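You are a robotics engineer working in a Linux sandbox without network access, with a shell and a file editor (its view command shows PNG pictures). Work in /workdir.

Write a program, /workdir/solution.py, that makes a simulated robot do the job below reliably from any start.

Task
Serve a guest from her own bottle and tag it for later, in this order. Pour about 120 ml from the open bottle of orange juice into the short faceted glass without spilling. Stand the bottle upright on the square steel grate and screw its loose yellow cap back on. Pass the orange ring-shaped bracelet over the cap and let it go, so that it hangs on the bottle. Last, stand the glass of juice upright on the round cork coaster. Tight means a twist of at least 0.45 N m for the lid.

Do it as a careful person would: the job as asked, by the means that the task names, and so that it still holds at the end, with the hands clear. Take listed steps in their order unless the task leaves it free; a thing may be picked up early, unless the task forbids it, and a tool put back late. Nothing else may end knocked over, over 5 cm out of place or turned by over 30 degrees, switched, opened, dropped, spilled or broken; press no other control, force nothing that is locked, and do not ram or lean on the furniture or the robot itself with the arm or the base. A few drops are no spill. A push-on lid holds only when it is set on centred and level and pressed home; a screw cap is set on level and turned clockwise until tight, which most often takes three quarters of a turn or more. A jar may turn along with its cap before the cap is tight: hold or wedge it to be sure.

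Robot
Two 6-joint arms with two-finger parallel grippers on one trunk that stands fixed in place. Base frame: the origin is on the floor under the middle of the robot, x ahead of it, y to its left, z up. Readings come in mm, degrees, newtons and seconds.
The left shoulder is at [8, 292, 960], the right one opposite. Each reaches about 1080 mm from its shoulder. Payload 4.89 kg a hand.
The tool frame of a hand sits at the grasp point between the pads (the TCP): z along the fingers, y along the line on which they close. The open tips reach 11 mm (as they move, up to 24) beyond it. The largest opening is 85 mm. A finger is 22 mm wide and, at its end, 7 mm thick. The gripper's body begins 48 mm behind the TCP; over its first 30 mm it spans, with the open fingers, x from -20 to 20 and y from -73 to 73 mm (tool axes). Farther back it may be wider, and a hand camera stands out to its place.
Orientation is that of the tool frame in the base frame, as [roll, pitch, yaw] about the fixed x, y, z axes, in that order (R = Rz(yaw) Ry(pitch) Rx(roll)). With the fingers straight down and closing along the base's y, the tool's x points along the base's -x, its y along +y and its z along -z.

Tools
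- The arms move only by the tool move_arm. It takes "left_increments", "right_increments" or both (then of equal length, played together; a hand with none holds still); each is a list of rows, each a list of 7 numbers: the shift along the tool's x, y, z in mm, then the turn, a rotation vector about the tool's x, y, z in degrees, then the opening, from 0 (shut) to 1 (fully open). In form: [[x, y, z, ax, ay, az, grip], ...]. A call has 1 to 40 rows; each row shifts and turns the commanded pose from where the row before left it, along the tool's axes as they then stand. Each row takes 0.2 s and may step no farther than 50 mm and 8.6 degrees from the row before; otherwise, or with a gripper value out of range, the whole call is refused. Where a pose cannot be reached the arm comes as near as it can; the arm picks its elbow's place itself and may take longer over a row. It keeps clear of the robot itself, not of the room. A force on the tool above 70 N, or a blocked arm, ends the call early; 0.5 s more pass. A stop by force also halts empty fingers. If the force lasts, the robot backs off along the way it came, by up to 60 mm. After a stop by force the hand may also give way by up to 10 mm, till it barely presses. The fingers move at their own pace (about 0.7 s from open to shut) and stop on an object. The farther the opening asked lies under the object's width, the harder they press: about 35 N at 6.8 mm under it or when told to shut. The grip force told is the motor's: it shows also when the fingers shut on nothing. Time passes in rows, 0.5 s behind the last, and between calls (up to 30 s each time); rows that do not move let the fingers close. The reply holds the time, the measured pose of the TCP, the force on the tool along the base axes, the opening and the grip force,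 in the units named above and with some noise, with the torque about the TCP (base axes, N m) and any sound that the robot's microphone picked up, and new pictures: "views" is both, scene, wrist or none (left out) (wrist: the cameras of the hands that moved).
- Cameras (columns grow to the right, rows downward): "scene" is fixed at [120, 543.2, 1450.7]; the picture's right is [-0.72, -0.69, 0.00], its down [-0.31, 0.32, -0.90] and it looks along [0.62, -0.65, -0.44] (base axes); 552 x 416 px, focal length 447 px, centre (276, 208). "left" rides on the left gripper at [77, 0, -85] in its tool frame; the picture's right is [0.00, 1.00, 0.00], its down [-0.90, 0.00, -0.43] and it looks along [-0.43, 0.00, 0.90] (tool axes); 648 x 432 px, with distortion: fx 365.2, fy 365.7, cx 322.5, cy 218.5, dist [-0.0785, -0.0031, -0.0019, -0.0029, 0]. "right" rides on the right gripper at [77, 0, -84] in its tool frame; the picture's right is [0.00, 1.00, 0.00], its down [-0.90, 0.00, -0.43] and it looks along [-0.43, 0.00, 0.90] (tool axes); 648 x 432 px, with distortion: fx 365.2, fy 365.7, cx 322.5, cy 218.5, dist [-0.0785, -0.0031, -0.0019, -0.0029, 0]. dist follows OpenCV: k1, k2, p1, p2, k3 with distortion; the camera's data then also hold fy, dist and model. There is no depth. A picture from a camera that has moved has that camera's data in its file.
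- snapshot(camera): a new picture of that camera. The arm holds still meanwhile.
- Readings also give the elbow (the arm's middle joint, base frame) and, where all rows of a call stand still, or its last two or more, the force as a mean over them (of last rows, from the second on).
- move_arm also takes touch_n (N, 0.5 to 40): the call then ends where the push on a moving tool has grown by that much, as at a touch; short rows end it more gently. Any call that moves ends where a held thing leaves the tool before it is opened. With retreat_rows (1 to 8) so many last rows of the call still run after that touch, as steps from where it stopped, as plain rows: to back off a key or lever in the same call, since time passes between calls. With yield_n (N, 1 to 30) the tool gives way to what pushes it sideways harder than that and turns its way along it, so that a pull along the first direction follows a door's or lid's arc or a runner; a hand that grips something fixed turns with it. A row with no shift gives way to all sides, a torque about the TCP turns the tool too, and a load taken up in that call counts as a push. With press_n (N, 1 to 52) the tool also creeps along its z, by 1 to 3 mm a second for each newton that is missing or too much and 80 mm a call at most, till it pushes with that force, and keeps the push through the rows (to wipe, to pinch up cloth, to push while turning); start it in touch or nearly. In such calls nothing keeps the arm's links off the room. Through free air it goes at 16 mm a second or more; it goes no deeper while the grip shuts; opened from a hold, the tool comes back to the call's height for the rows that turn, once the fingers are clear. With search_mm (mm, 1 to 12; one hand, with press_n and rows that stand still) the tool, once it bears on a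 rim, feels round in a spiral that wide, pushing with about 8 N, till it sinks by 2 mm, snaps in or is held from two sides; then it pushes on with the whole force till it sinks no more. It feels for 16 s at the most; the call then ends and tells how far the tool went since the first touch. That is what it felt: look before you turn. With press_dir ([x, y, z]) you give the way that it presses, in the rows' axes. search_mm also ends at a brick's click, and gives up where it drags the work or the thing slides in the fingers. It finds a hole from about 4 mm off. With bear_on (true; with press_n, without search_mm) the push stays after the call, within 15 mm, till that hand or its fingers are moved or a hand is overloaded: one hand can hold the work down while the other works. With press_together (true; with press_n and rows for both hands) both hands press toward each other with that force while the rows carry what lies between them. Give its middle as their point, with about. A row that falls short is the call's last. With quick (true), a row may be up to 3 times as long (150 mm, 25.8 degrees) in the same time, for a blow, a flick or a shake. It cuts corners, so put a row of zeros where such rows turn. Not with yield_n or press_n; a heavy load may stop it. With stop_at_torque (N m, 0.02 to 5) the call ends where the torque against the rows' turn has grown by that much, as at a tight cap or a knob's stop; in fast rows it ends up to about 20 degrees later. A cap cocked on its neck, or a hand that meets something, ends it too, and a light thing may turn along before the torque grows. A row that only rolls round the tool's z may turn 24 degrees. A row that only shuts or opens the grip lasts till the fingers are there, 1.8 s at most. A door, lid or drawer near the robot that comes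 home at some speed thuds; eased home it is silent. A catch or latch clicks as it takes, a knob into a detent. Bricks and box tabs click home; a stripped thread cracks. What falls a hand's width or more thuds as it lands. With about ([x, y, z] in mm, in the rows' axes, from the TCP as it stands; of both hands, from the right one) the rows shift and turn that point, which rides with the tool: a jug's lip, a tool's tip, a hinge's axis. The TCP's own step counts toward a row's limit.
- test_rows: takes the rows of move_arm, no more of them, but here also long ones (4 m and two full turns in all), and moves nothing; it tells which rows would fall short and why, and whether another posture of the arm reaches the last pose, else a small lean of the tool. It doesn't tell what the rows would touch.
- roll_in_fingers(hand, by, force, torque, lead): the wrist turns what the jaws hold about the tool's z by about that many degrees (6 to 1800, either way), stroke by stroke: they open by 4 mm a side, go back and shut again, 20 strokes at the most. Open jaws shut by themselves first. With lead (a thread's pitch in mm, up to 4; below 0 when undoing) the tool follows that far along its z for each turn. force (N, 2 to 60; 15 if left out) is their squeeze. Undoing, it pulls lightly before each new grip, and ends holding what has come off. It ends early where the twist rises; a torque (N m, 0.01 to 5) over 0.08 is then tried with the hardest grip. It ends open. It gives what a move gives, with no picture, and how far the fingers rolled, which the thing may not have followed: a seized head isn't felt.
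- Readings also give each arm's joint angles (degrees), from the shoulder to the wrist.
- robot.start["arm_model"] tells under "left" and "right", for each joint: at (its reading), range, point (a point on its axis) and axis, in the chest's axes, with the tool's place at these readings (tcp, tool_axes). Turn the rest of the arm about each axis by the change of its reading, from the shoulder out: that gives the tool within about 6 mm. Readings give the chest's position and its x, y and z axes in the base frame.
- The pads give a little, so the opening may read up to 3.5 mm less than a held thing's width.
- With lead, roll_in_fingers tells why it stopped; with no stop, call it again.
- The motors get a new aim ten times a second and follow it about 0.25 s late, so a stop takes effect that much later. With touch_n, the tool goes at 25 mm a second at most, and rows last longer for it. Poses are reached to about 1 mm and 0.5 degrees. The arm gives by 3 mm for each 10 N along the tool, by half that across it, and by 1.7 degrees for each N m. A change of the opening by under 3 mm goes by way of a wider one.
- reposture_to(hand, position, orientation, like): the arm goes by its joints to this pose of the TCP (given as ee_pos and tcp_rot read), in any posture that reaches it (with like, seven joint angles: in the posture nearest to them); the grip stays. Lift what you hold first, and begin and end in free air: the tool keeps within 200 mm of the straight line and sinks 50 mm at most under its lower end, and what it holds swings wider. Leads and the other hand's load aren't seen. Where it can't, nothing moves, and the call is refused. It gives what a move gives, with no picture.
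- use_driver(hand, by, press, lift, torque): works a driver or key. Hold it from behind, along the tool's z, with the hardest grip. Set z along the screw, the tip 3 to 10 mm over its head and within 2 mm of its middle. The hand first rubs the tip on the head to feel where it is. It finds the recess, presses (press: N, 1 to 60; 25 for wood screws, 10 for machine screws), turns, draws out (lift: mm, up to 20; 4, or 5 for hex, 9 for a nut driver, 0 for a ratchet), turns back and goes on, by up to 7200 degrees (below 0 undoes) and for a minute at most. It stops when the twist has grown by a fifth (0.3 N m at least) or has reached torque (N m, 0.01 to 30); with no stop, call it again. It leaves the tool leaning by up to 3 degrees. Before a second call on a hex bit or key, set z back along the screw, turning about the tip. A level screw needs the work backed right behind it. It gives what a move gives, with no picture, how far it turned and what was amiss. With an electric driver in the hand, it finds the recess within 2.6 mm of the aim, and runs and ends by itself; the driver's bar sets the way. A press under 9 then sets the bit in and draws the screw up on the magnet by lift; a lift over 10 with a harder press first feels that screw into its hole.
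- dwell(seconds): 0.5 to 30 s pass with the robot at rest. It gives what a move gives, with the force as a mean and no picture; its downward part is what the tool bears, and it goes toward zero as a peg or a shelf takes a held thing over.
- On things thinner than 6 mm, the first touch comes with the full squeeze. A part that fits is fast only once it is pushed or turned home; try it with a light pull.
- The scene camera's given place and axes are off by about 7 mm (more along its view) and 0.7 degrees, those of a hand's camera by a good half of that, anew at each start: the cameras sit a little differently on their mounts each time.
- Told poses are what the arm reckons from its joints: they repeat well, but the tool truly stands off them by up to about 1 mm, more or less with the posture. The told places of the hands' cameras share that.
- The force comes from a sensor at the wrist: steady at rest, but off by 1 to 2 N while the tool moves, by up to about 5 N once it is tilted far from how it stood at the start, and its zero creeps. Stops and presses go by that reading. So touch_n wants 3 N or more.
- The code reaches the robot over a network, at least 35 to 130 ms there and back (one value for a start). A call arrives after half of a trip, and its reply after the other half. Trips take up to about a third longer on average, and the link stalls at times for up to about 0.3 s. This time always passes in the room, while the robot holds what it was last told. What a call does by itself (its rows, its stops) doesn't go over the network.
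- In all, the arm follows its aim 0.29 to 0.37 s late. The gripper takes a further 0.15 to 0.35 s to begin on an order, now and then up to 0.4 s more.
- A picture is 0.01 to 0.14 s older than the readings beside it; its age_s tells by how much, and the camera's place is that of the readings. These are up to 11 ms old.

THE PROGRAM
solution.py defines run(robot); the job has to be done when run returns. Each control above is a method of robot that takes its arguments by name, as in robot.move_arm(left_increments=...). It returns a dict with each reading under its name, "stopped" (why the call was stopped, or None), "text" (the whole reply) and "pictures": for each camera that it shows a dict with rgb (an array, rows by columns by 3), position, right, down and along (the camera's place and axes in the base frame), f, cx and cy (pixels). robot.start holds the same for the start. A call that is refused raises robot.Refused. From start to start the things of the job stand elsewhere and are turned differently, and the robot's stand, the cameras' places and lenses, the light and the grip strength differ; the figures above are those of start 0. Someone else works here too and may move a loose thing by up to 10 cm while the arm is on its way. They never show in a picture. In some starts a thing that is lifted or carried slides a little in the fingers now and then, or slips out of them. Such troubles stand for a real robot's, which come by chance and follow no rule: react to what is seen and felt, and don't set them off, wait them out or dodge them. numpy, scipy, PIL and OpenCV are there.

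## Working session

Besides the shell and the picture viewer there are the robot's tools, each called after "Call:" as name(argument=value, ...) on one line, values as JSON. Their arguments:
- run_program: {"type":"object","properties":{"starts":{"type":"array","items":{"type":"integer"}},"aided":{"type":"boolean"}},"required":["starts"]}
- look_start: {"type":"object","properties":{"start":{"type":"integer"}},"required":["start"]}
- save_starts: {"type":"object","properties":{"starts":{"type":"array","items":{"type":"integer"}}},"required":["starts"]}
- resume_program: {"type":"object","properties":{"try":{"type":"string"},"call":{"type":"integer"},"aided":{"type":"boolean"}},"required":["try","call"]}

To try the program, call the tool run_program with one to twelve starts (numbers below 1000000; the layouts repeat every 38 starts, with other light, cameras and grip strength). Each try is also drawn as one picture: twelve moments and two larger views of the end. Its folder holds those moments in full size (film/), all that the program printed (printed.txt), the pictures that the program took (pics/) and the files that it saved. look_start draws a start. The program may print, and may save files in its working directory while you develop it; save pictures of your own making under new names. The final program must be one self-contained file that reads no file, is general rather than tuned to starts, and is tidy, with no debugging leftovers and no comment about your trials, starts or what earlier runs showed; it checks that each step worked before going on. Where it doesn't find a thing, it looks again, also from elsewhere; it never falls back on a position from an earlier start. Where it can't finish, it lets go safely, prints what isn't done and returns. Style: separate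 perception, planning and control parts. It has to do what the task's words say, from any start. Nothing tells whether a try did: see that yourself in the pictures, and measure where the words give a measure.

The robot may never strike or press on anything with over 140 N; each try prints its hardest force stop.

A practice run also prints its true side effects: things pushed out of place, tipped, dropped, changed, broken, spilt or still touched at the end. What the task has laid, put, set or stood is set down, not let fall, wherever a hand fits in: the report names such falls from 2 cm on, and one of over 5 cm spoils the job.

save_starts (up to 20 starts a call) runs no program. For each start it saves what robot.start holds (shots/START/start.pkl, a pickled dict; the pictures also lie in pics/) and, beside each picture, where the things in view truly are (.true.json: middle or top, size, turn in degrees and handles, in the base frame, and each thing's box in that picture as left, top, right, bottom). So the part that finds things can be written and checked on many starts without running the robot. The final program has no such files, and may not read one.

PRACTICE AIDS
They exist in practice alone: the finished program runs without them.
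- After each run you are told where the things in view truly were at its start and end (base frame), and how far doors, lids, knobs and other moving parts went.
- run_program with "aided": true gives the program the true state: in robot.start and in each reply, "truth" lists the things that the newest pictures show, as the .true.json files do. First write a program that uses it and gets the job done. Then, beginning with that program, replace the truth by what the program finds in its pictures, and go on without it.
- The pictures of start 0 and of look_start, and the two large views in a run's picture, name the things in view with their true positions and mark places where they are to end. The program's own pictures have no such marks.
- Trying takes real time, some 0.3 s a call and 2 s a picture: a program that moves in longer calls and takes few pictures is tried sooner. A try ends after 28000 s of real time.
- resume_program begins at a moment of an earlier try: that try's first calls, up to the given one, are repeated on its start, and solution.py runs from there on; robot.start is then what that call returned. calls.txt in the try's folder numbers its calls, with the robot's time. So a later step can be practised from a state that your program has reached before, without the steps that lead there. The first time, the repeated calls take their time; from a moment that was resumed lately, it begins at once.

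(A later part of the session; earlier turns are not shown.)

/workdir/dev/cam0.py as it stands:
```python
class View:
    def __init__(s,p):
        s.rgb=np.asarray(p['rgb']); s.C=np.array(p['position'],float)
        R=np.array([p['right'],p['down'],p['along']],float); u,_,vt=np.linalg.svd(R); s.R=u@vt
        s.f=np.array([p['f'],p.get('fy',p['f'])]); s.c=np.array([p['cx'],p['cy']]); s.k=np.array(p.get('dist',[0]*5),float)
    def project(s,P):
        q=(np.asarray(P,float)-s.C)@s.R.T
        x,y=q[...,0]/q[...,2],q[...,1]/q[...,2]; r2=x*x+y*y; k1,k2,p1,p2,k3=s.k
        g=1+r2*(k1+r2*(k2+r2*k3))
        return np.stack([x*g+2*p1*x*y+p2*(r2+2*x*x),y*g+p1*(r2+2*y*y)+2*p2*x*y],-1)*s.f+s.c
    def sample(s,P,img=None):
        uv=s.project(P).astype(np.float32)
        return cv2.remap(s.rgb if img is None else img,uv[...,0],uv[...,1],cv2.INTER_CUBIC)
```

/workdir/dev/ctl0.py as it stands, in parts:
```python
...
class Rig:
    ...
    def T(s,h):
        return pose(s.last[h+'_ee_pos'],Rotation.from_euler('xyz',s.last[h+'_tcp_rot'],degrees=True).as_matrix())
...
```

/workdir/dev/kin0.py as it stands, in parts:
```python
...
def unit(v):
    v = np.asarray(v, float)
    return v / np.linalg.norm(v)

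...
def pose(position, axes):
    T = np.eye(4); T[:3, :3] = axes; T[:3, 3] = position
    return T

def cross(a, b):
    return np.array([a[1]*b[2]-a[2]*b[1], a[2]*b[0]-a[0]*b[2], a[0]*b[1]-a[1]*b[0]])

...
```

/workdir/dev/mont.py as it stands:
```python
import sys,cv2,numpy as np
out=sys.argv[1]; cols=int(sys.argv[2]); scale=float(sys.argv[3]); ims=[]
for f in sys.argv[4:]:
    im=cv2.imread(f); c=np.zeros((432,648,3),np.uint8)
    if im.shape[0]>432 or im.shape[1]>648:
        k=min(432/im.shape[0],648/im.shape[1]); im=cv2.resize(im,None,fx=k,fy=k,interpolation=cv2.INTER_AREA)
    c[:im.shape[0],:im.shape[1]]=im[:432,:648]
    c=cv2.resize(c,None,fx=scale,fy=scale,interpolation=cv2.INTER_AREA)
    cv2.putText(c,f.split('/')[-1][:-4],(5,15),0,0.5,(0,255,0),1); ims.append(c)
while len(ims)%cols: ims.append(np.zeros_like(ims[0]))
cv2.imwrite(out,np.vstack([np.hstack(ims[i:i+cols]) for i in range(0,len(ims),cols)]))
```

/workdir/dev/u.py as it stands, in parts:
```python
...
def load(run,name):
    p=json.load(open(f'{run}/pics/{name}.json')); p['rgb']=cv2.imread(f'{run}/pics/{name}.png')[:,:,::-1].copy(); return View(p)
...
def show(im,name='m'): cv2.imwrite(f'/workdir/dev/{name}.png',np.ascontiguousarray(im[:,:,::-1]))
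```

View /workdir/dev/m.png

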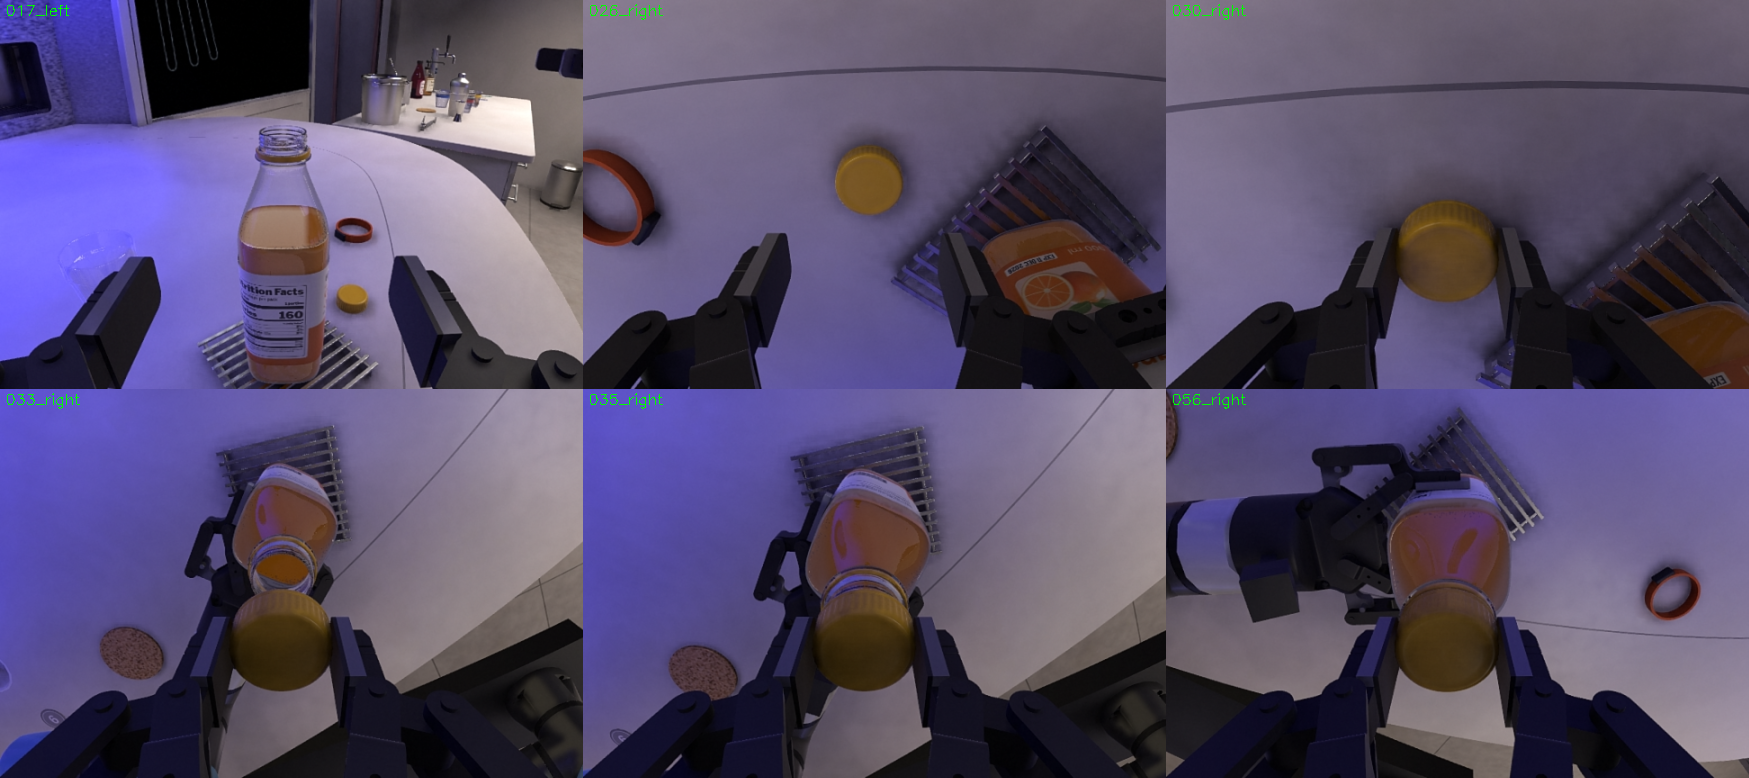

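Call:
resume_program(try="006_start2", call=45, aided=true)

```text
start 2: the program ran to its end; ended at 133 s after 54 calls; force stops 0; side effects: none; picture: runs/007_start2/film.png
truly, at the start (base frame, mm): orange juice bottle middle [967.0, -343.0, 1016.0], turned -101.0 degrees; faceted glass middle [946.0, -96.0, 945.0], turned -14.0 degrees; drip tray grate middle [718.0, -157.0, 907.0], turned 162.0 degrees; guest bracelet middle [773.0, -438.0, 907.0], turned 159.0 degrees; coaster middle [632.0, 175.0, 903.0], turned -60.0 degrees; lid middle [700.0, -280.0, 907.0], turned -90.0 degrees
truly, at the end (base frame, mm): orange juice bottle middle [719.0, -157.0, 1030.0], turned -54.0 degrees; faceted glass middle [634.0, 175.0, 951.0], turned -13.0 degrees; drip tray grate middle [718.0, -157.0, 907.0], turned 162.0 degrees; guest bracelet middle [720.0, -156.0, 1100.0], turned 157.0 degrees; coaster middle [632.0, 175.0, 903.0], turned -60.0 degrees; lid middle [719.0, -157.0, 1143.0], turned 130.0 degrees
ow', "right joints allow a turn about the tool's z of", 'chest position', 'chest axes', 'truth', 'pictures', 'arm_model'])
hand right 70 69.9 0.0 None
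(array([-0.5,  0. ,  0.4]), array([ 0.02, -0.05,  0.  ])) (array([4.1, 0.4, 1.1]), array([ 0.13,  0.12, -0.28]))
  err right [-5.8  0.2 -2.6] [ 0.04  0.09 -1.4 ]
hand right 85 85.1 0.1 None
hand right 68 68.0 0.0 None
hand right 64 64.0 0.0 None
hand right 60 64.0 19.1 None
hand right 56 64.0 41.5 None
hand right 60 64.0 18.8 None
stopped stopped in row 21 (right hand): the force on the tool changed by as much as was asked; the commanded pose now lies on the row's line, as far along as the tool got
  err right [ 0.7  0.3 40.4] [-0.22 -0.02  0.1 ]
[ 719.7 -156.7 1120.4] (array([-0.7,  0.3,  0. ]), array([-0.03, -0.1 ,  0.  ]))
    bracelet {'centre': [719.0, -158.0, 1106.0], 'size': [64.0, 68.0, 14.0], 'yaw': 159.0, 'tilt': 2, 'foot_top_z': [1098.0, 1115.0]}
hand right 85 85.1 0.1 None
    bracelet {'centre': [720.0, -156.0, 1100.0], 'size': [64.0, 68.0, 14.0], 'yaw': 157.0, 'tilt': 3, 'foot_top_z': [1091.0, 1109.0]}
  err right [-1.7 -0.9 -0.3] [0.13 0.06 0.1 ]
hand left 85 85.1 0.0 None
  err left [-0.37 -0.69  1.05] [-0.    0.02  0.  ]
  err right [-0.9  0.8 -0.9] [-0.  -0.4 -0.4]
hand left 0 76.0 43.1 None
[944.2 -94.6 948.5] (array([ 1.8, -0.9,  1.4]), array([ 0.11,  0.18, -0.03]))
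    glass {'centre': [948.0, -96.0, 945.0], 'size': [84.0, 82.0, 90.0], 'yaw': -13.0, 'tilt': 0, 'foot_top_z': [900.0, 990.0]}
[ 943.3  -94.2 1008.1] (array([ 1.5, -0.7, -0.6]), array([ 0.16,  0.27, -0.04]))
    glass {'centre': [947.0, -95.0, 1005.0], 'size': [84.0, 82.0, 90.0], 'yaw': -13.0, 'tilt': 0, 'foot_top_z': [960.0, 1050.0]}
  err left [0.07 1.01 0.88] [ 0.08 -0.05 -0.21]
    glass {'centre': [634.0, 176.0, 960.0], 'size': [84.0, 82.0, 90.0], 'yaw': -13.0, 'tilt': 0, 'foot_top_z': [915.0, 1005.0]}
stopped stopped in row 7 (left hand): the force on the tool changed by as much as was asked; the commanded pose now lies on the row's line, as far along as the tool got
  err left [0.57 0.31 7.28] [ 0.04 -0.14 -0.31]
[630.  176.8 953.7] (array([ 1.7, -1. ,  2.2]), array([0.14, 0.19, 0.02]))
hand left 85 85.1 0.1 None
  err left [ 0.21 -0.15  0.47] [-0.34  0.07  0.42]
    glass {'centre': [634.0, 175.0, 951.0], 'size': [84.0, 82.0, 90.0], 'yaw': -13.0, 'tilt': 0, 'foot_top_z': [906.0, 996.0]}
    bracelet {'centre': [720.0, -156.0, 1100.0], 'size': [64.0, 68.0, 14.0], 'yaw': 157.0, 'tilt': 3, 'foot_top_z': [1091.0, 1109.0]}
```

```bash
cd /workdir/runs/007_start2/pics; ls *.png | tr '\n' ' '; R=($(ls *right.png)); L=($(ls *left.png)); n=${#R[@]}; m=${#L[@]}; python3 ../../../dev/mont.py ../../../dev/m.png 3 0.8 ${R[n-8]} ${R[n-5]} ${R[n-3]} ${R[n-1]} ${L[m-6]} ${L[m-5]} ${L[m-3]} ${L[m-2]} ${L[m-1]}
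```

```text
064_right.png 067_right.png 069_right.png 071_right.png 074_right.png 076_right.png 078_right.png 082_right.png 084_right.png 087_right.png 088_left.png 089_scene.png 091_right.png 092_scene.png 094_right.png 098_left.png 102_left.png 105_left.png 107_left.png 108_scene.png 110_left.png 111_scene.png 113_scene.png 117_left.png 118_scene.png 
```

View /workdir/dev/m.png

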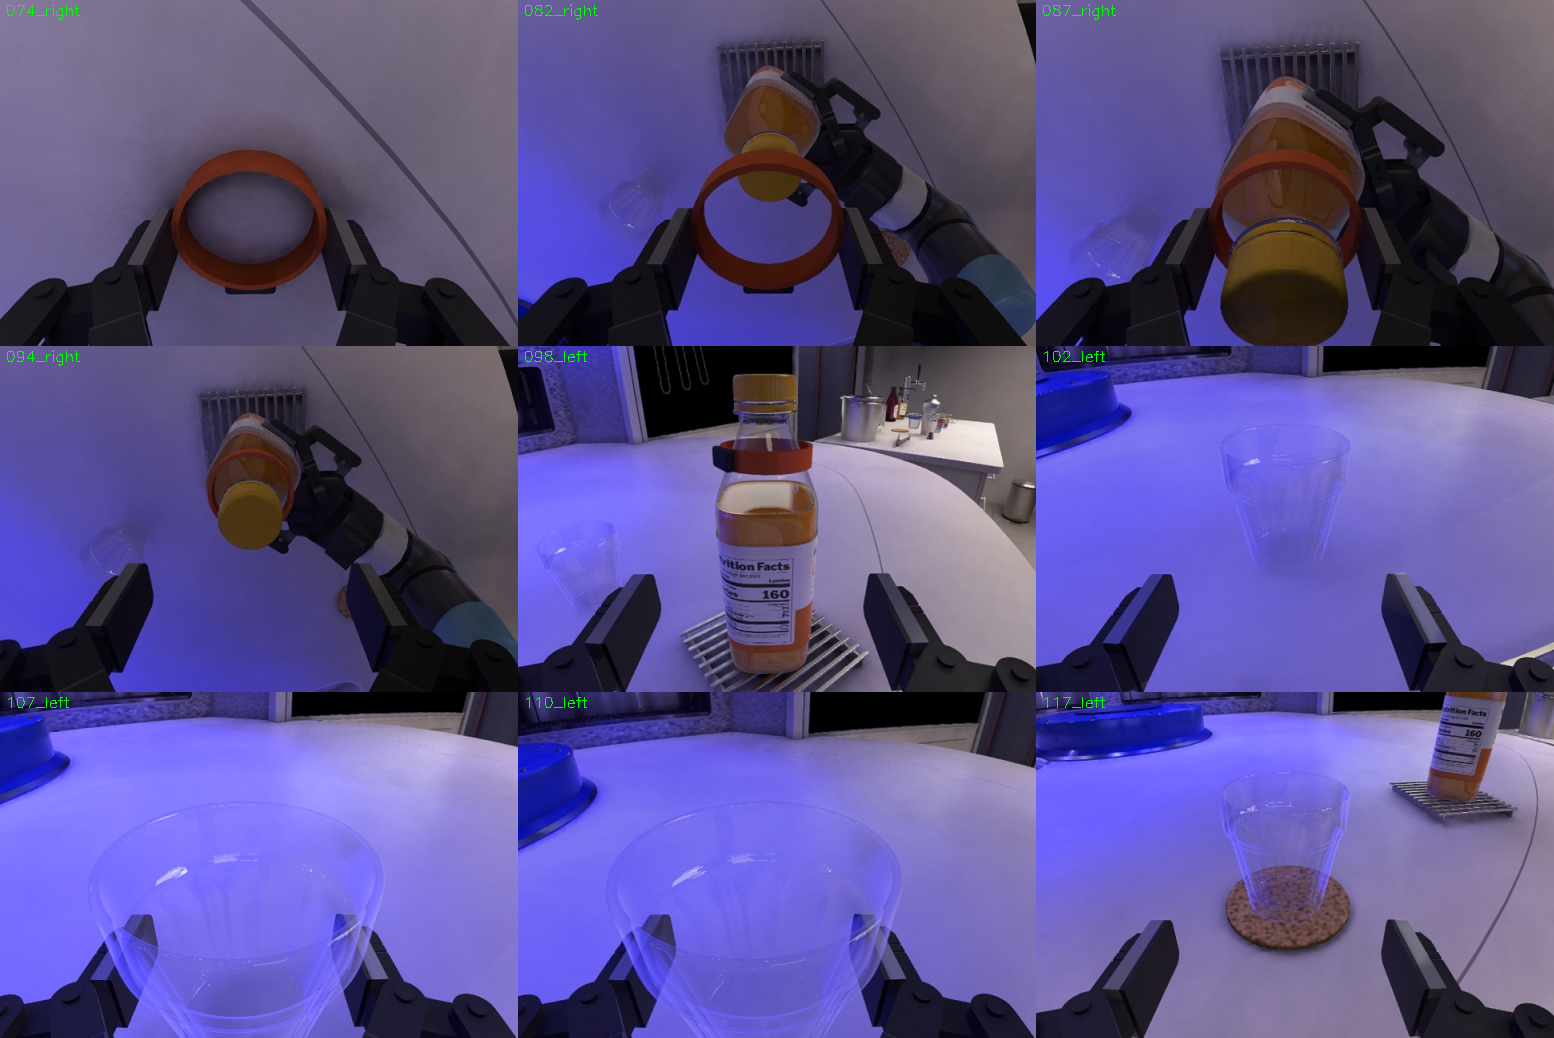

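```bash
cd /workdir; df -h . | tail -1; cat > dev/t3.py <<'E'
from u import *
ims=[]
for s,c in [(0,'left'),(5,'right'),(9,'left')]:
    d=pickle.load(open(f'/workdir/shots/{s}/start.pkl','rb'))
    v=View(d['pictures'][c]); T=pose(d[c+'_ee_pos'],Rotation.from_euler('xyz',d[c+'_tcp_rot'],degrees=True).as_matrix())
    print(T[:3,:3].T@(v.C-T[:3,3]), v.R@T[:3,:3], v.f,v.c,v.k)
    k=3; im=cv2.resize(np.clip(v.rgb*1.6,0,255).astype(np.uint8),None,fx=k,fy=k,interpolation=cv2.INTER_CUBIC)
    for sg in (-1,1):
        P=np.array([[11,49,11],[11,42.5,11],[-11,42.5,11],[-11,42.5,-26.5],[11,42.5,-26.5],[11,42.5,11]])*[1,sg,1]
        uv=(v.project(P@T[:3,:3].T+T[:3,3])+0.5)*k-0.5
        cv2.polylines(im,[np.round(uv*16).astype(np.int32)],False,(0,255,0),1,cv2.LINE_AA,4)
    ims.append(np.hstack([im[260*k:,100*k:230*k],im[260*k:,420*k:550*k]]))
show(np.hstack(ims[:2]))
E
cd dev; python3 t3.py
```

```text
/dev/vda        252G  1.7G   80G   2% /
[ 76.7   0.2 -84. ] [[ 0.    1.    0.  ]
 [-0.9   0.   -0.43]
 [-0.43 -0.    0.9 ]] [365.2 365.7] [322.5 218.5] [-0.08 -0.   -0.   -0.    0.  ]
[ 76.8  -1.2 -84.3] [[ 0.    1.   -0.  ]
 [-0.9   0.   -0.43]
 [-0.43  0.    0.9 ]] [365.2 365.7] [322.5 218.5] [-0.08 -0.   -0.   -0.    0.  ]
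[ 76.45   0.   -84.33] [[-0.    1.    0.  ]
 [-0.9  -0.   -0.43]
 [-0.43 -0.    0.9 ]] [365.2 365.7] [322.5 218.5] [-0.08 -0.   -0.   -0.    0.  ]
```

View /workdir/dev/m.png

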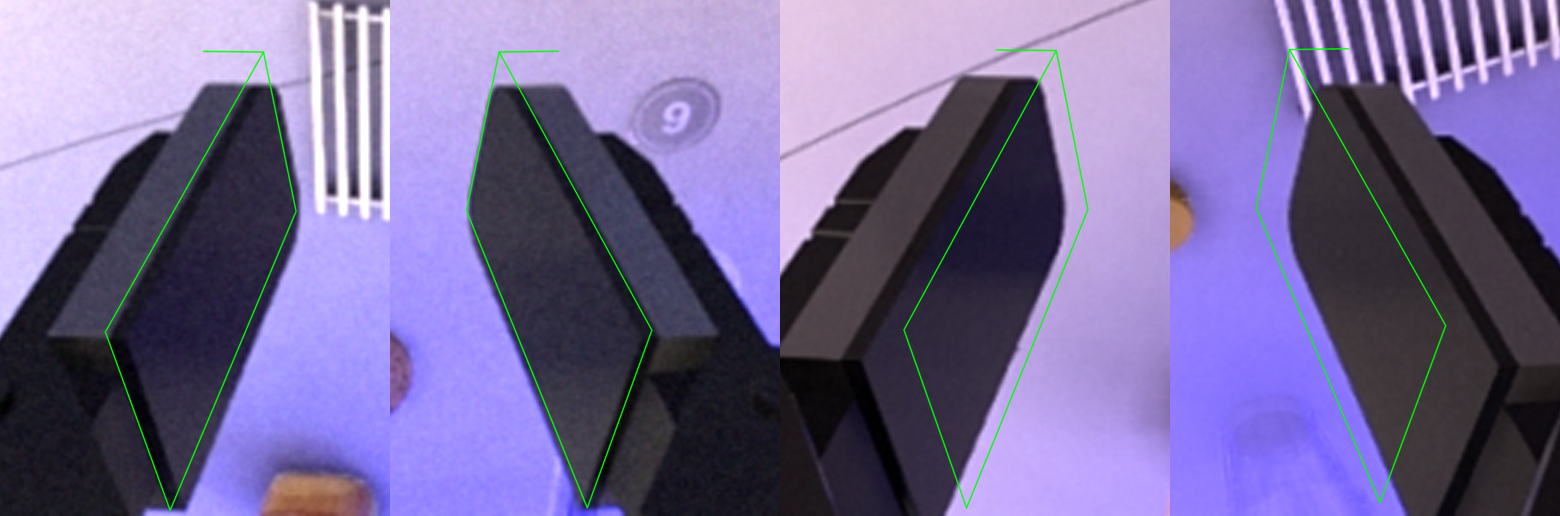

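```bash
cd /workdir; cat > dev/t4.py <<'E'
from u import *
import itertools
from scipy.optimize import least_squares
def edges(tip=9.0,half=11,gap=42.5):
    P=[];N=[];K=[]
    for sg in (-1,1):
        for k,(a,b,n,c) in enumerate([((half,gap+1.5,tip),(half,gap+6.5,tip),(0.5,0,1),6),((half-2,gap,tip),(-half+4,gap,tip),(0,-1,0),8),((-half,gap,tip-5),(-half,gap,tip-30),(0,-1,0),12)]):
            for t in np.linspace(0,1,c):
                P.append((np.array(a)*(1-t)+np.array(b)*t)*[1,sg,1]); N.append(unit(np.array(n)*[1,sg,1])); K.append(k)
    return np.array(P),np.array(N),np.array(K)
data=[]
for s in range(38):
  for c in ('left','right'):
    d=pickle.load(open(f'/workdir/shots/{s}/start.pkl','rb'))
    v=View(d['pictures'][c]); T=pose(d[c+'_ee_pos'],Rotation.from_euler('xyz',d[c+'_tcp_rot'],degrees=True).as_matrix())
    v.C=T[:3,:3].T@(v.C-T[:3,3]); v.R=v.R@T[:3,:3]
    img=v.rgb.astype(np.float32).mean(2); img=cv2.GaussianBlur(img,(0,0),0.7)
    P,N,K=edges()
    def smp(Q):
        uv=v.project(Q).astype(np.float32); return cv2.remap(img,uv[...,0],uv[...,1],cv2.INTER_LINEAR,borderMode=cv2.BORDER_REPLICATE)
    best=np.zeros(3)
    for step,n,w in [(1.5,7,1.5),(0.6,3,0.7),(0.25,3,0.4),(0.1,3,0.3)]:
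        G=best+np.array(list(itertools.product(range(-n,n+1),repeat=3)))*step
        Q=P[None]-G[:,None]
        a,b=smp(Q+w*N),smp(Q-w*N); sc=((a-b)/(a+b+10)).mean(1) if step>0.5 else (a-b).mean(1)
        best=G[sc.argmax()]
    Q=P-best; ts=np.arange(-1.2,1.21,0.05)
    prof=smp(Q[:,None]+ts[None,:,None]*N[:,None]); gr=prof[:,10:]-prof[:,:-10]; t=ts[5:-5][gr.argmax(1)]
    data.append((s,c,v,best,v.project(Q+t[:,None]*N),t))
B=np.array([d[3] for d in data]); print(B.mean(0),B.std(0),np.abs(B).max(0))
C=np.array([d[2].C for d in data]); print(C.mean(0),C.std(0))
t=np.array([d[5] for d in data]); print(np.median(t,0)); print(np.median(np.abs(t-np.median(t,0)),0))
print(np.array([Rotation.from_matrix(d[2].R@data[0][2].R.T).as_rotvec(degrees=True) for d in data]).std(0))
pickle.dump([(d[0],d[1],d[3]) for d in data],open('cal.pkl','wb'))
print(B[:12])
E
cd dev; python3 t4.py
```

```text
[-0.88  0.32 -1.62] [2.82 2.26 4.1 ] [ 6.4   5.75 11.6 ]
[ 76.82  -0.11 -84.1 ] [0.55 0.52 0.43]
[-0.12 -0.05  0.05 -0.2   0.08 -0.2  -0.25  0.05  0.05  0.05  0.05  0.05  0.05  0.   -0.05 -0.05  0.   -0.05 -0.05 -0.05  0.    0.    0.    0.    0.    0.   -0.15 -0.05  0.05  0.   -0.1  -0.05 -0.22
  0.05  0.05  0.1   0.05  0.05  0.05  0.    0.    0.    0.    0.    0.    0.    0.    0.    0.    0.    0.    0.  ]
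[0.58 0.68 0.55 0.5  0.63 0.5  0.2  0.1  0.1  0.1  0.1  0.1  0.1  0.08 0.05 0.05 0.05 0.05 0.05 0.05 0.05 0.05 0.05 0.05 0.1  0.1  0.65 0.63 0.53 0.68 0.7  0.7  0.18 0.2  0.15 0.15 0.1  0.18 0.15
 0.15 0.05 0.05 0.05 0.05 0.05 0.05 0.05 0.08 0.1  0.1  0.1  0.1 ]
[0.05 0.06 0.06]
[[ 2.4  -0.35 -3.05]
 [ 3.3  -0.9  -8.95]
 [ 0.4  -0.45 -4.8 ]
 [ 2.95  0.1  -3.8 ]
 [-1.3   5.75 -0.6 ]
 [-2.2   3.6  -7.9 ]
 [ 1.15 -0.1   0.05]
 [ 0.2   1.6  -2.65]
 [ 0.2  -2.25  0.75]
 [ 3.55 -1.65 -6.4 ]
 [-4.2  -1.75  0.7 ]
 [-3.3  -0.25  4.  ]]
```

```bash
mkdir -p /workdir/src; cd /workdir/src; cat > a_base.py <<'E'
"""Serve a guest from her own bottle and tag it for later.

The robot pours the juice, stands the bottle on the grate, screws its cap on, hangs the bracelet
on it and stands the glass on the coaster.  The file has five parts: shapes and geometry,
perception, planning, control, and the job itself.  Units are mm, degrees, N and ml.
"""
import itertools
import math
from collections import namedtuple

import cv2
import numpy as np
from scipy.spatial import ConvexHull
from scipy.spatial.distance import cdist
from scipy.spatial.transform import Rotation

# ======================================================================================
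# Shapes and geometry
# ======================================================================================

SIDES = ("left", "right")
UP = np.array([0.0, 0.0, 1.0])
TABLE = 900.0                       # height of the counter
FULL_OPENING = 85.0

# Every thing as a stack of upright cylinders that encloses it: (radius, height of the top).
BULK = {
    "bottle": ((42.0, 172.0), (34.0, 196.0), (23.0, 238.0)),
    "glass": ((42.0, 90.0),),
    "cap": ((20.5, 15.0),),
    "ring": ((35.0, 14.0),),
    "coaster": ((50.0, 6.0),),
    "grate": ((92.0, 14.0),),
}
HEIGHT = {name: stack[-1][1] for name, stack in BULK.items()}
RADIUS = {name: stack[0][0] for name, stack in BULK.items()}

BOTTLE_MOUTH = 232.0                # height of the open bottle
MOUTH_RADIUS = 16.0
CAP_SEAT = 221.5                    # lower edge of the tight cap over the bottle's foot
THREAD_PITCH = 4.0
RING_SEAT = 179.0                   # lower edge of the hanging bracelet over the bottle's foot

# Where a thing stands: the middle of its foot, and how it is turned.
Place = namedtuple("Place", "foot yaw")


class Trouble(Exception):
    """A step did not work out."""


def other(side):
    return SIDES[1 - SIDES.index(side)]


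def wrap(angle, period=360.0):
    return (angle + period / 2) % period - period / 2


def unit(v):
    v = np.asarray(v, float)
    return v / np.maximum(np.linalg.norm(v, axis=-1, keepdims=True), 1e-9)


def dot(a, b):
    return (a * b).sum(-1)


def gap(a, b):
    """Distance of two points on the floor plan."""
    return math.hypot(a[0] - b[0], a[1] - b[1])


def bearing(v):
    return np.degrees(np.arctan2(v[..., 1], v[..., 0]))


def direction(heading):
    h = np.radians(heading)
    return np.stack([np.cos(h), np.sin(h), np.zeros_like(h)], -1)


def shift(offset):
    """Poses (4 x 4) that only move by the offsets."""
    offset = np.asarray(offset, float)
    poses = np.tile(np.eye(4), offset.shape[:-1] + (1, 1))
    poses[..., :3, 3] = offset
    return poses


def spin(axis, degrees):
    """Poses that only turn about an axis through the origin."""
    vector = np.asarray(degrees, float)[..., None] * unit(axis)
    poses = shift(np.zeros_like(vector))
    turns = Rotation.from_rotvec(vector.reshape(-1, 3), degrees=True).as_matrix()
    poses[..., :3, :3] = turns.reshape(vector.shape + (3,))
    return poses


def frame(foot, heading):
    """Upright frames at a foot point, with x along the heading."""
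    return shift(foot) @ spin(UP, heading)


def transform(poses, points):
    """The points (M x 3) as each of the poses places them."""
    return points @ np.swapaxes(poses[..., :3, :3], -1, -2) + poses[..., None, :3, 3]


def turn_between(a, b):
    """Rotation vector from pose a to pose b, in the axes of a."""
    return Rotation.from_matrix(a[:3, :3].T @ b[:3, :3]).as_rotvec(degrees=True)


def tool_pose(dip, camera_up, ahead=0.0, up=0.0):
    """The tool in an upright frame: the fingers point along x, `dip` below level, and close level."""
    z = np.array([math.cos(math.radians(dip)), 0.0, -math.sin(math.radians(dip))])
    y = np.array([0.0, -1.0 if camera_up else 1.0, 0.0])
    pose = shift([ahead, 0.0, up])
    pose[:3, :3] = np.column_stack([np.cross(y, z), y, z])
    return pose


def between(a, b, fractions, twist=0.0):
    """Poses on the straight way from a to b; `twist` adds a roll about the tool's z."""
    fractions = np.asarray(fractions, float)
    turns = Rotation.from_rotvec(fractions[:, None] * turn_between(a, b), degrees=True).as_matrix()
    poses = shift(a[:3, 3] + fractions[:, None] * (b[:3, 3] - a[:3, 3]))
    poses[:, :3, :3] = a[:3, :3] @ turns
    return poses @ spin(UP, twist * fractions)


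def tip_reach(opening):
    """How far the finger tips stand out beyond the TCP."""
    return math.sqrt(57.0 ** 2 - (opening / 2 - 5.5) ** 2) - 32.8

E
cat > c_plan_core.py <<'E'
# ======================================================================================
# Planning
# ======================================================================================


class ArmModel:
    """Closed-form kinematics of one arm, read off the robot's own description of it.

    The wrist has two postures.  Plain, it reaches farthest with the fingers pointing down;
    flipped, it stays above a level tool, which is how things are taken from the side.
    """

    def __init__(self, start, side):
        model, used = start["arm_model"][side], [0, 1, 3, 4, 5, 6]
        chest = np.array(start["chest position"], float)
        points = np.array(model["point"])[used] + chest
        axes = unit(np.array(model["axis"])[used])
        tcp, tool = np.array(model["tcp"]) + chest, np.array(model["tool_axes"]).T
        normal = axes[1]
        self.limits = np.array(model["range"])[used]
        self.base = points[0]
        self.hand_length = (tcp - points[4]) @ tool[:, 2]
        wrist = tcp - self.hand_length * tool[:, 2]
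        self.offsets = (np.vstack([points[1:4], wrist]) - self.base) @ normal
        self.wrist_link = (wrist - points[4]) @ axes[4]
        upper, fore = (v - (v @ normal) * normal for v in np.diff(points[1:4], axis=0))
        self.upper, self.fore = np.linalg.norm(upper), np.linalg.norm(fore)
        self.handed = np.sign(np.cross(normal, UP) @ (wrist - self.base))
        self.plain = np.sign(np.cross(normal, tool[:, 2]) @ axes[4])
        self.senses = np.sign([axes[0] @ UP, 1, axes[2] @ normal, axes[3] @ normal, 1, axes[5] @ tool[:, 2]])
        self.zero = np.array(model["at"])[used] - self._angles(normal, upper, fore, axes[4], tool)

    def _angles(self, normal, upper, fore, wrist_axis, tool):
        def angle(a, b, axis):
            return np.degrees(np.arctan2(dot(np.cross(a, b), axis), dot(a, b)))

        x, z = tool[..., 0], tool[..., 2]
        return self.senses * np.stack([
            bearing(normal), angle(UP, upper, normal), angle(upper, fore, normal),
            angle(fore, wrist_axis, normal), angle(normal, z, wrist_axis), angle(wrist_axis, x, z)], -1)

    def solve(self, poses, flipped):
        """Joint angles (NaN where out of reach) and the corners of the arm from shoulder to wrist."""
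        z = poses[..., :3, 2]
        wrist = poses[..., :3, 3] - self.hand_length * z
        out = wrist - self.base
        with np.errstate(invalid="ignore"):
            swing = np.degrees(np.arccos(self.offsets[3] / np.hypot(out[..., 0], out[..., 1])))
            normal = direction(bearing(out) + self.handed * swing)
            wrist_axis = unit(np.cross(normal, z)) * self.plain * (-1 if flipped else 1)
            span = out - self.wrist_link * wrist_axis - self.offsets[3] * normal
            length = np.linalg.norm(span, axis=-1, keepdims=True)
            along = (self.upper ** 2 - self.fore ** 2 + length ** 2) / (2 * length)
            rise = np.sqrt(self.upper ** 2 - along ** 2)
            upper = (along * span - self.handed * rise * np.cross(normal, span)) / length
            joints = self.zero + self._angles(normal, upper, span - upper, wrist_axis, poses[..., :3, :3])
            middle = self.limits.mean(1)
            joints = middle + wrap(joints - middle)
        planar = [0 * upper, upper, upper, span, span]
        corners = [self.base + v + self.offsets[i] * normal for v, i in zip(planar, (0, 1, 2, 2, 3))]
        return joints, np.stack(corners + [wrist], -2)


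def _link_balls():
    """Balls along the arm: the weights of its corners for each, and the radii."""
    rows, radii = [], []
    for link, count, radius in ((0, 6, 58.0), (2, 8, 46.0), (3, 3, 52.0), (4, 3, 52.0)):
        for t in np.linspace(0, 1, count):
            rows.append((1 - t) * np.eye(6)[link] + t * np.eye(6)[link + 1])
            radii.append(radius)
    return np.array(rows), np.array(radii)


LINK_WEIGHTS, LINK_RADII = _link_balls()
LONG_LINK_BALLS = 12                # those of the upper arm and forearm, which the hand may hit


def hand_balls(opening):
    """Balls (x, y, z, radius) that fill the gripper and its camera, in the tool frame."""
    tip, half = tip_reach(opening), opening / 2
    pairs = [(7, half + 4, tip - 4, 4), (-7, half + 4, tip - 4, 4), (0, half + 8, tip - 22, 11),
             (0, half + 14, tip - 42, 15), (0, half / 2 + 33, -58, 19), (0, 20, -68, 20),
             (-46, 8, -92, 9), (-46, 8, -108, 9)]
    singles = [(0, 0, -105, 38), (0, 0, -135, 39), (0, 0, -170, 41), (0, 0, -205, 42),
               (55, 0, -108, 11), (83, 0, -96, 22)]
    return np.array(pairs + [(x, -y, z, r) for x, y, z, r in pairs] + singles, float)


def load_balls(name):
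    """Points on the outside of a thing, as balls of no size, in its own frame."""
    outline = {"bottle": ((36, 0), (41, 12), (41, 85), (41, 160), (29, 190), (20, 212), (18, 232)),
               "glass": ((30, 0), (42, 60), (42, 90))}.get(name, ((RADIUS[name], 0),))
    around = direction(np.arange(0.0, 360.0, 45.0))
    points = np.vstack([radius * around + height * UP for radius, height in outline])
    return np.column_stack([points, np.zeros(len(points))])


def moved_balls(pose, balls):
    return np.column_stack([transform(pose, balls[:, :3]), balls[:, 3]])


# A thing in a hand: its name and the tool's pose in the thing's frame.
Load = namedtuple("Load", "name tool")
# All that decides how much room an arm takes, apart from the pose of its tool.
Stance = namedtuple("Stance", "side flipped opening load")


class Room:
    """Tells what arm poses cost: infinite where out of reach or in something's way."""

    POST = (0.0, 0.0, 70.0, 3000.0)  # the robot's own column, as a cylinder: x, y, radius, top

    def __init__(self, models, places, balls=None):
        self.models, self.places = models, dict(places)
        self.balls = np.zeros((0, 4)) if balls is None else balls

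    def without(self, *names):
        return Room(self.models, {n: p for n, p in self.places.items() if n not in names}, self.balls)

    def having(self, **places):
        return Room(self.models, {**self.places, **places}, self.balls)

    def beside(self, stance, poses):
        """This room with an arm standing in all of the poses."""
        _, centres, radii = self._body(stance, np.reshape(poses, (-1, 4, 4)))
        balls = np.column_stack([centres.reshape(-1, 3), np.tile(radii, len(centres))])
        return Room(self.models, self.places, np.vstack([self.balls, balls[np.isfinite(balls[:, 0])]]))

    def _body(self, stance, poses):
        joints, corners = self.models[stance.side].solve(poses, stance.flipped)
        balls = hand_balls(stance.opening)
        if stance.load:
            balls = np.vstack([balls, moved_balls(np.linalg.inv(stance.load.tool), load_balls(stance.load.name))])
        centres = np.concatenate([LINK_WEIGHTS @ corners, transform(poses, balls[:, :3])], -2)
        return joints, centres, np.concatenate([LINK_RADII, balls[:, 3]])

    def _strain(self, side, joints):
        limits = self.models[side].limits
        spare = np.minimum(joints - limits[:, 0], limits[:, 1] - joints).min(-1)
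        elbow, wrist = joints[..., 2], np.abs(np.sin(np.radians(joints[..., 4])))
        cost = np.maximum(0, 1 - elbow / 40) ** 2 * 4 + np.maximum(0, 1 - wrist / 0.7) ** 2 * 3
        return np.where((spare > 4) & (elbow > 9) & (elbow < 152) & (wrist > 0.25), cost, np.inf)

    def _crowding(self, centres, radii):
        cylinders = [self.POST] + [(p.foot[0], p.foot[1], radius, p.foot[2] + top)
                                   for name, p in self.places.items() for radius, top in BULK[name]]
        cylinders = np.array(cylinders)
        flat = centres.reshape(-1, 3)
        aside = cdist(flat[:, :2], cylinders[:, :2]) - cylinders[:, 2]
        above = flat[:, 2:] - cylinders[:, 3]
        apart = np.hypot(np.maximum(aside, 0), np.maximum(above, 0)) + np.minimum(np.maximum(aside, above), 0)
        things = (apart.min(1).reshape(len(centres), -1) - radii).min(1)
        table = centres[..., 2] - radii - TABLE + np.where(radii > 5, -4.0, 1.0)
        links, hand = centres[:, :LONG_LINK_BALLS], centres[:, len(LINK_RADII):]
        own = np.linalg.norm(links[:, :, None] - hand[:, None], axis=-1)
        own = (own - radii[:LONG_LINK_BALLS, None] - radii[len(LINK_RADII):]).min((1, 2))
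        robot = own + 10
        if len(self.balls):
            apart = (cdist(flat, self.balls[:, :3]) - self.balls[:, 3]).min(1)
            robot = np.minimum(robot, (apart.reshape(len(centres), -1) - radii).min(1))
        cost = np.maximum(0, 1 - things / 35) ** 2 * 2 + np.maximum(0, 1 - robot / 70) ** 2 * 2
        return np.where((things > 6) & (table.min(1) > 0) & (robot > 20), cost, np.inf)

    def cost(self, stance, ways):
        """The cost of each way (N x K poses): that of its worst pose."""
        joints, centres, radii = self._body(stance, ways)
        cost = self._strain(stance.side, joints)
        cost[(np.abs(np.diff(joints, axis=1)) > 170).any((1, 2))] = np.inf
        open_ways = np.flatnonzero(np.isfinite(cost).all(1))
        for batch in np.array_split(open_ways, 1 + len(open_ways) * ways.shape[1] // 200):
            if len(batch):
                cost[batch] += self._crowding(np.concatenate(centres[batch]), radii).reshape(len(batch), -1)
        return cost.max(1)

    def leg(self, stance, a, b):
        """Closely spaced poses from a to b, rolling the long way round if the wrist needs it."""
        def poses(twist):
            turn = np.linalg.norm(turn_between(a, b)) + abs(twist)
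            count = 2 + int(max(np.linalg.norm(b[:3, 3] - a[:3, 3]) / 20, turn / 6))
            return between(a, b, np.linspace(0, 1, count), twist)

        direct = poses(0.0)
        roll = self.models[stance.side].solve(direct, stance.flipped)[0][:, 5]
        jump = np.nansum(np.diff(roll) - wrap(np.diff(roll)))
        if abs(jump) > 180 and not (stance.load and stance.load.name in ("bottle", "glass")):
            return poses(jump * self.models[stance.side].senses[5])
        return direct

    def route(self, stance, start, goal):
        """A free path of closely spaced poses from start to goal, or None."""
        base = self.models[stance.side].base

        def aside(pose, lift, pull):
            return shift(lift * UP - pull * unit((pose[:3, 3] - base) * [1, 1, 0])) @ pose

        def detours():
            yield []
            for lift, pull in sorted(itertools.product((0, 50, 110, 180, 260, 330), (0, 90, 180, 280)), key=sum)[1:]:
                top = min(start[2, 3], goal[2, 3]) + lift
                yield [aside(pose, max(0, top - pose[2, 3]), pull) for pose in (start, goal)]
            chance = np.random.default_rng(0)
            for _ in range(150):
                middle = shift(chance.normal(0, 130, 3) * [1, 1, 0]) @ between(start, goal, [chance.random()])[0]
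                lifts = chance.uniform(0, (200, 300, 200))
                yield [aside(pose, lift, chance.uniform(0, 120)) for pose, lift in zip((start, middle, goal), lifts)]

        ends = self.cost(stance, np.array([[start], [goal]]))
        if not np.isfinite(ends[1]):
            return None
        best, best_cost = None, np.inf
        for tried, corners in enumerate(detours()):
            corners = [start] + corners + [goal]
            path = np.concatenate([self.leg(stance, a, b)[1:] for a, b in zip(corners, corners[1:])])
            left_start = np.linalg.norm(path[:, :3, 3] - start[:3, 3], axis=1) > (0 if np.isfinite(ends[0]) else 30)
            left_start[-1] = True
            cost = self.cost(stance, path[None, left_start.argmax():])[0] + 0.02 * len(path)
            if cost < best_cost:
                best, best_cost = path, cost
            if best is not None and (tried >= 23 or best_cost < ends[1] + 0.02 * len(best) + 0.3):
                break
        return best

E
cd /workdir; cat > dev/t5.py <<'E'
import pickle,time
exec(open('/workdir/src/a_base.py').read()); exec(open('/workdir/src/c_plan_core.py').read())
np.set_printoptions(precision=1,suppress=True,linewidth=200)
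d=pickle.load(open('/workdir/shots/0/start.pkl','rb'))
M={s:ArmModel(d,s) for s in SIDES}
for s in SIDES:
    T=shift(d[s+'_ee_pos']); T[:3,:3]=Rotation.from_euler('xyz',d[s+'_tcp_rot'],degrees=True).as_matrix()
    print(M[s].solve(T[None],False)[0], d[s+'_joint angles'], M[s].senses, M[s].offsets)
    print(M[s].solve((frame([700,T[1,3],1000],0)@tool_pose(0,True))[None],True))
    R=Room(M,{}); st=Stance(s,False,85,None)
    a=frame([600,T[1,3],1100],150)@tool_pose(90,False); b=frame([600,T[1,3],1100],-110)@tool_pose(90,False)
    t=time.time(); p=R.route(st,a,b); print(time.time()-t,M[s].solve(p,False)[0][::8,5])
E
python3 dev/t5.py
```

```text
[[ 22.1 -12.1  79.8  67.7  90.   22.1]] [22.1, -12.1, 0.0, 79.8, 67.8, 90.0, 22.1] [-1.  1.  1. -1.  1. -1.] [-138.   -7.   -7. -134.]
(array([[  17.4,   22.1,  108.2,   40.3, -107.4,   -0. ]]), array([[[  18.8,  288.3,  960. ],
        [ 210.8,  365.6, 1353.7],
        [ 210.8,  365.5, 1353.7],
        [ 495.9,  276.4, 1099.9],
        [ 458. ,  155.1, 1099.9],
        [ 458. ,  155.1, 1000. ]]]))Traceback (most recent call last):
  File "/workdir/dev/t5.py", line 12, in <module>
    t=time.time(); p=R.route(st,a,b); print(time.time()-t,M[s].solve(p,False)[0][::8,5])
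                                                          ~~~~~~~~~~^^^^^^^^^
  File "<string>", line 44, in solve
TypeError: 'NoneType' object is not subscriptable
```

```bash
cd /workdir; sed -i 's/zip(planar, (0, 1, 2, 2, 3))/zip(planar, (0, 0, 1, 2, 3))/' src/c_plan_core.py; cat >> dev/t5.py <<'E'
E
python3 - <<'E'
import pickle,time
exec(open('/workdir/src/a_base.py').read()); exec(open('/workdir/src/c_plan_core.py').read())
np.set_printoptions(precision=1,suppress=True,linewidth=200)
d=pickle.load(open('/workdir/shots/0/start.pkl','rb'))
M={s:ArmModel(d,s) for s in SIDES}
for s,y in (('left',200),('right',-200)):
    R=Room(M,{}); st=Stance(s,False,85,None)
    a=frame([600,y,1100],130)@tool_pose(90,False); b=frame([600,y,1100],-110)@tool_pose(90,False)
    print(M[s].solve(np.array([a,b]),False)[0], R.cost(st,np.array([[a],[b]])))
    p=R.leg(st,a,b); print(M[s].solve(p,False)[0][::8,5])
    t=time.time(); p=R.route(st,a,b); print(time.time()-t,M[s].solve(p,False)[0][::8,5])
E
```

```text
[[   8.9   10.5   84.8   95.3   90.   138.9]
 [   8.9   10.5   84.8   95.3   90.  -101.1]] [inf inf]
[138.9 115.2  91.5  67.8  44.1  20.4  -3.4 -27.1 -50.8 -74.5 -98.2]Traceback (most recent call last):
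  File "<stdin>", line 11, in <module>
  File "<string>", line 44, in solve
TypeError: 'NoneType' object is not subscriptable
```

```bash
cd /workdir; python3 - <<'E'
import pickle,time
exec(open('/workdir/src/a_base.py').read()); exec(open('/workdir/src/c_plan_core.py').read())
np.set_printoptions(precision=1,suppress=True,linewidth=200)
d=pickle.load(open('/workdir/shots/0/start.pkl','rb'))
M={s:ArmModel(d,s) for s in SIDES}
R=Room(M,{}); st=Stance('left',False,85,None)
a=frame([600,200,1100],130)@tool_pose(90,False)
j,c,r=R._body(st,a[None]); print(R._strain('left',j), R._crowding(c,r)); print(c[0,:6], c[0,:,2]-r)
E
```

```text
[0.] [inf]
[[  38.7  283.7  960. ]
 [  54.   281.3 1043.6]
 [  69.2  278.9 1127.2]
 [  84.5  276.5 1210.8]
 [  99.8  274.1 1294.4]
 [ 115.   271.8 1378. ]] [ 902.   985.6 1069.2 1152.8 1236.4 1320.  1332.  1326.8 1321.7 1316.6 1311.4 1306.3 1301.2 1296.  1290.  1290.  1290.  1290.  1290.  1290.  1089.4 1089.4 1100.4 1116.4 1139.  1148.  1183.  1199.
 1089.4 1089.4 1100.4 1116.4 1139.  1148.  1183.  1199.  1167.  1196.  1229.  1263.  1197.  1174. ]
```

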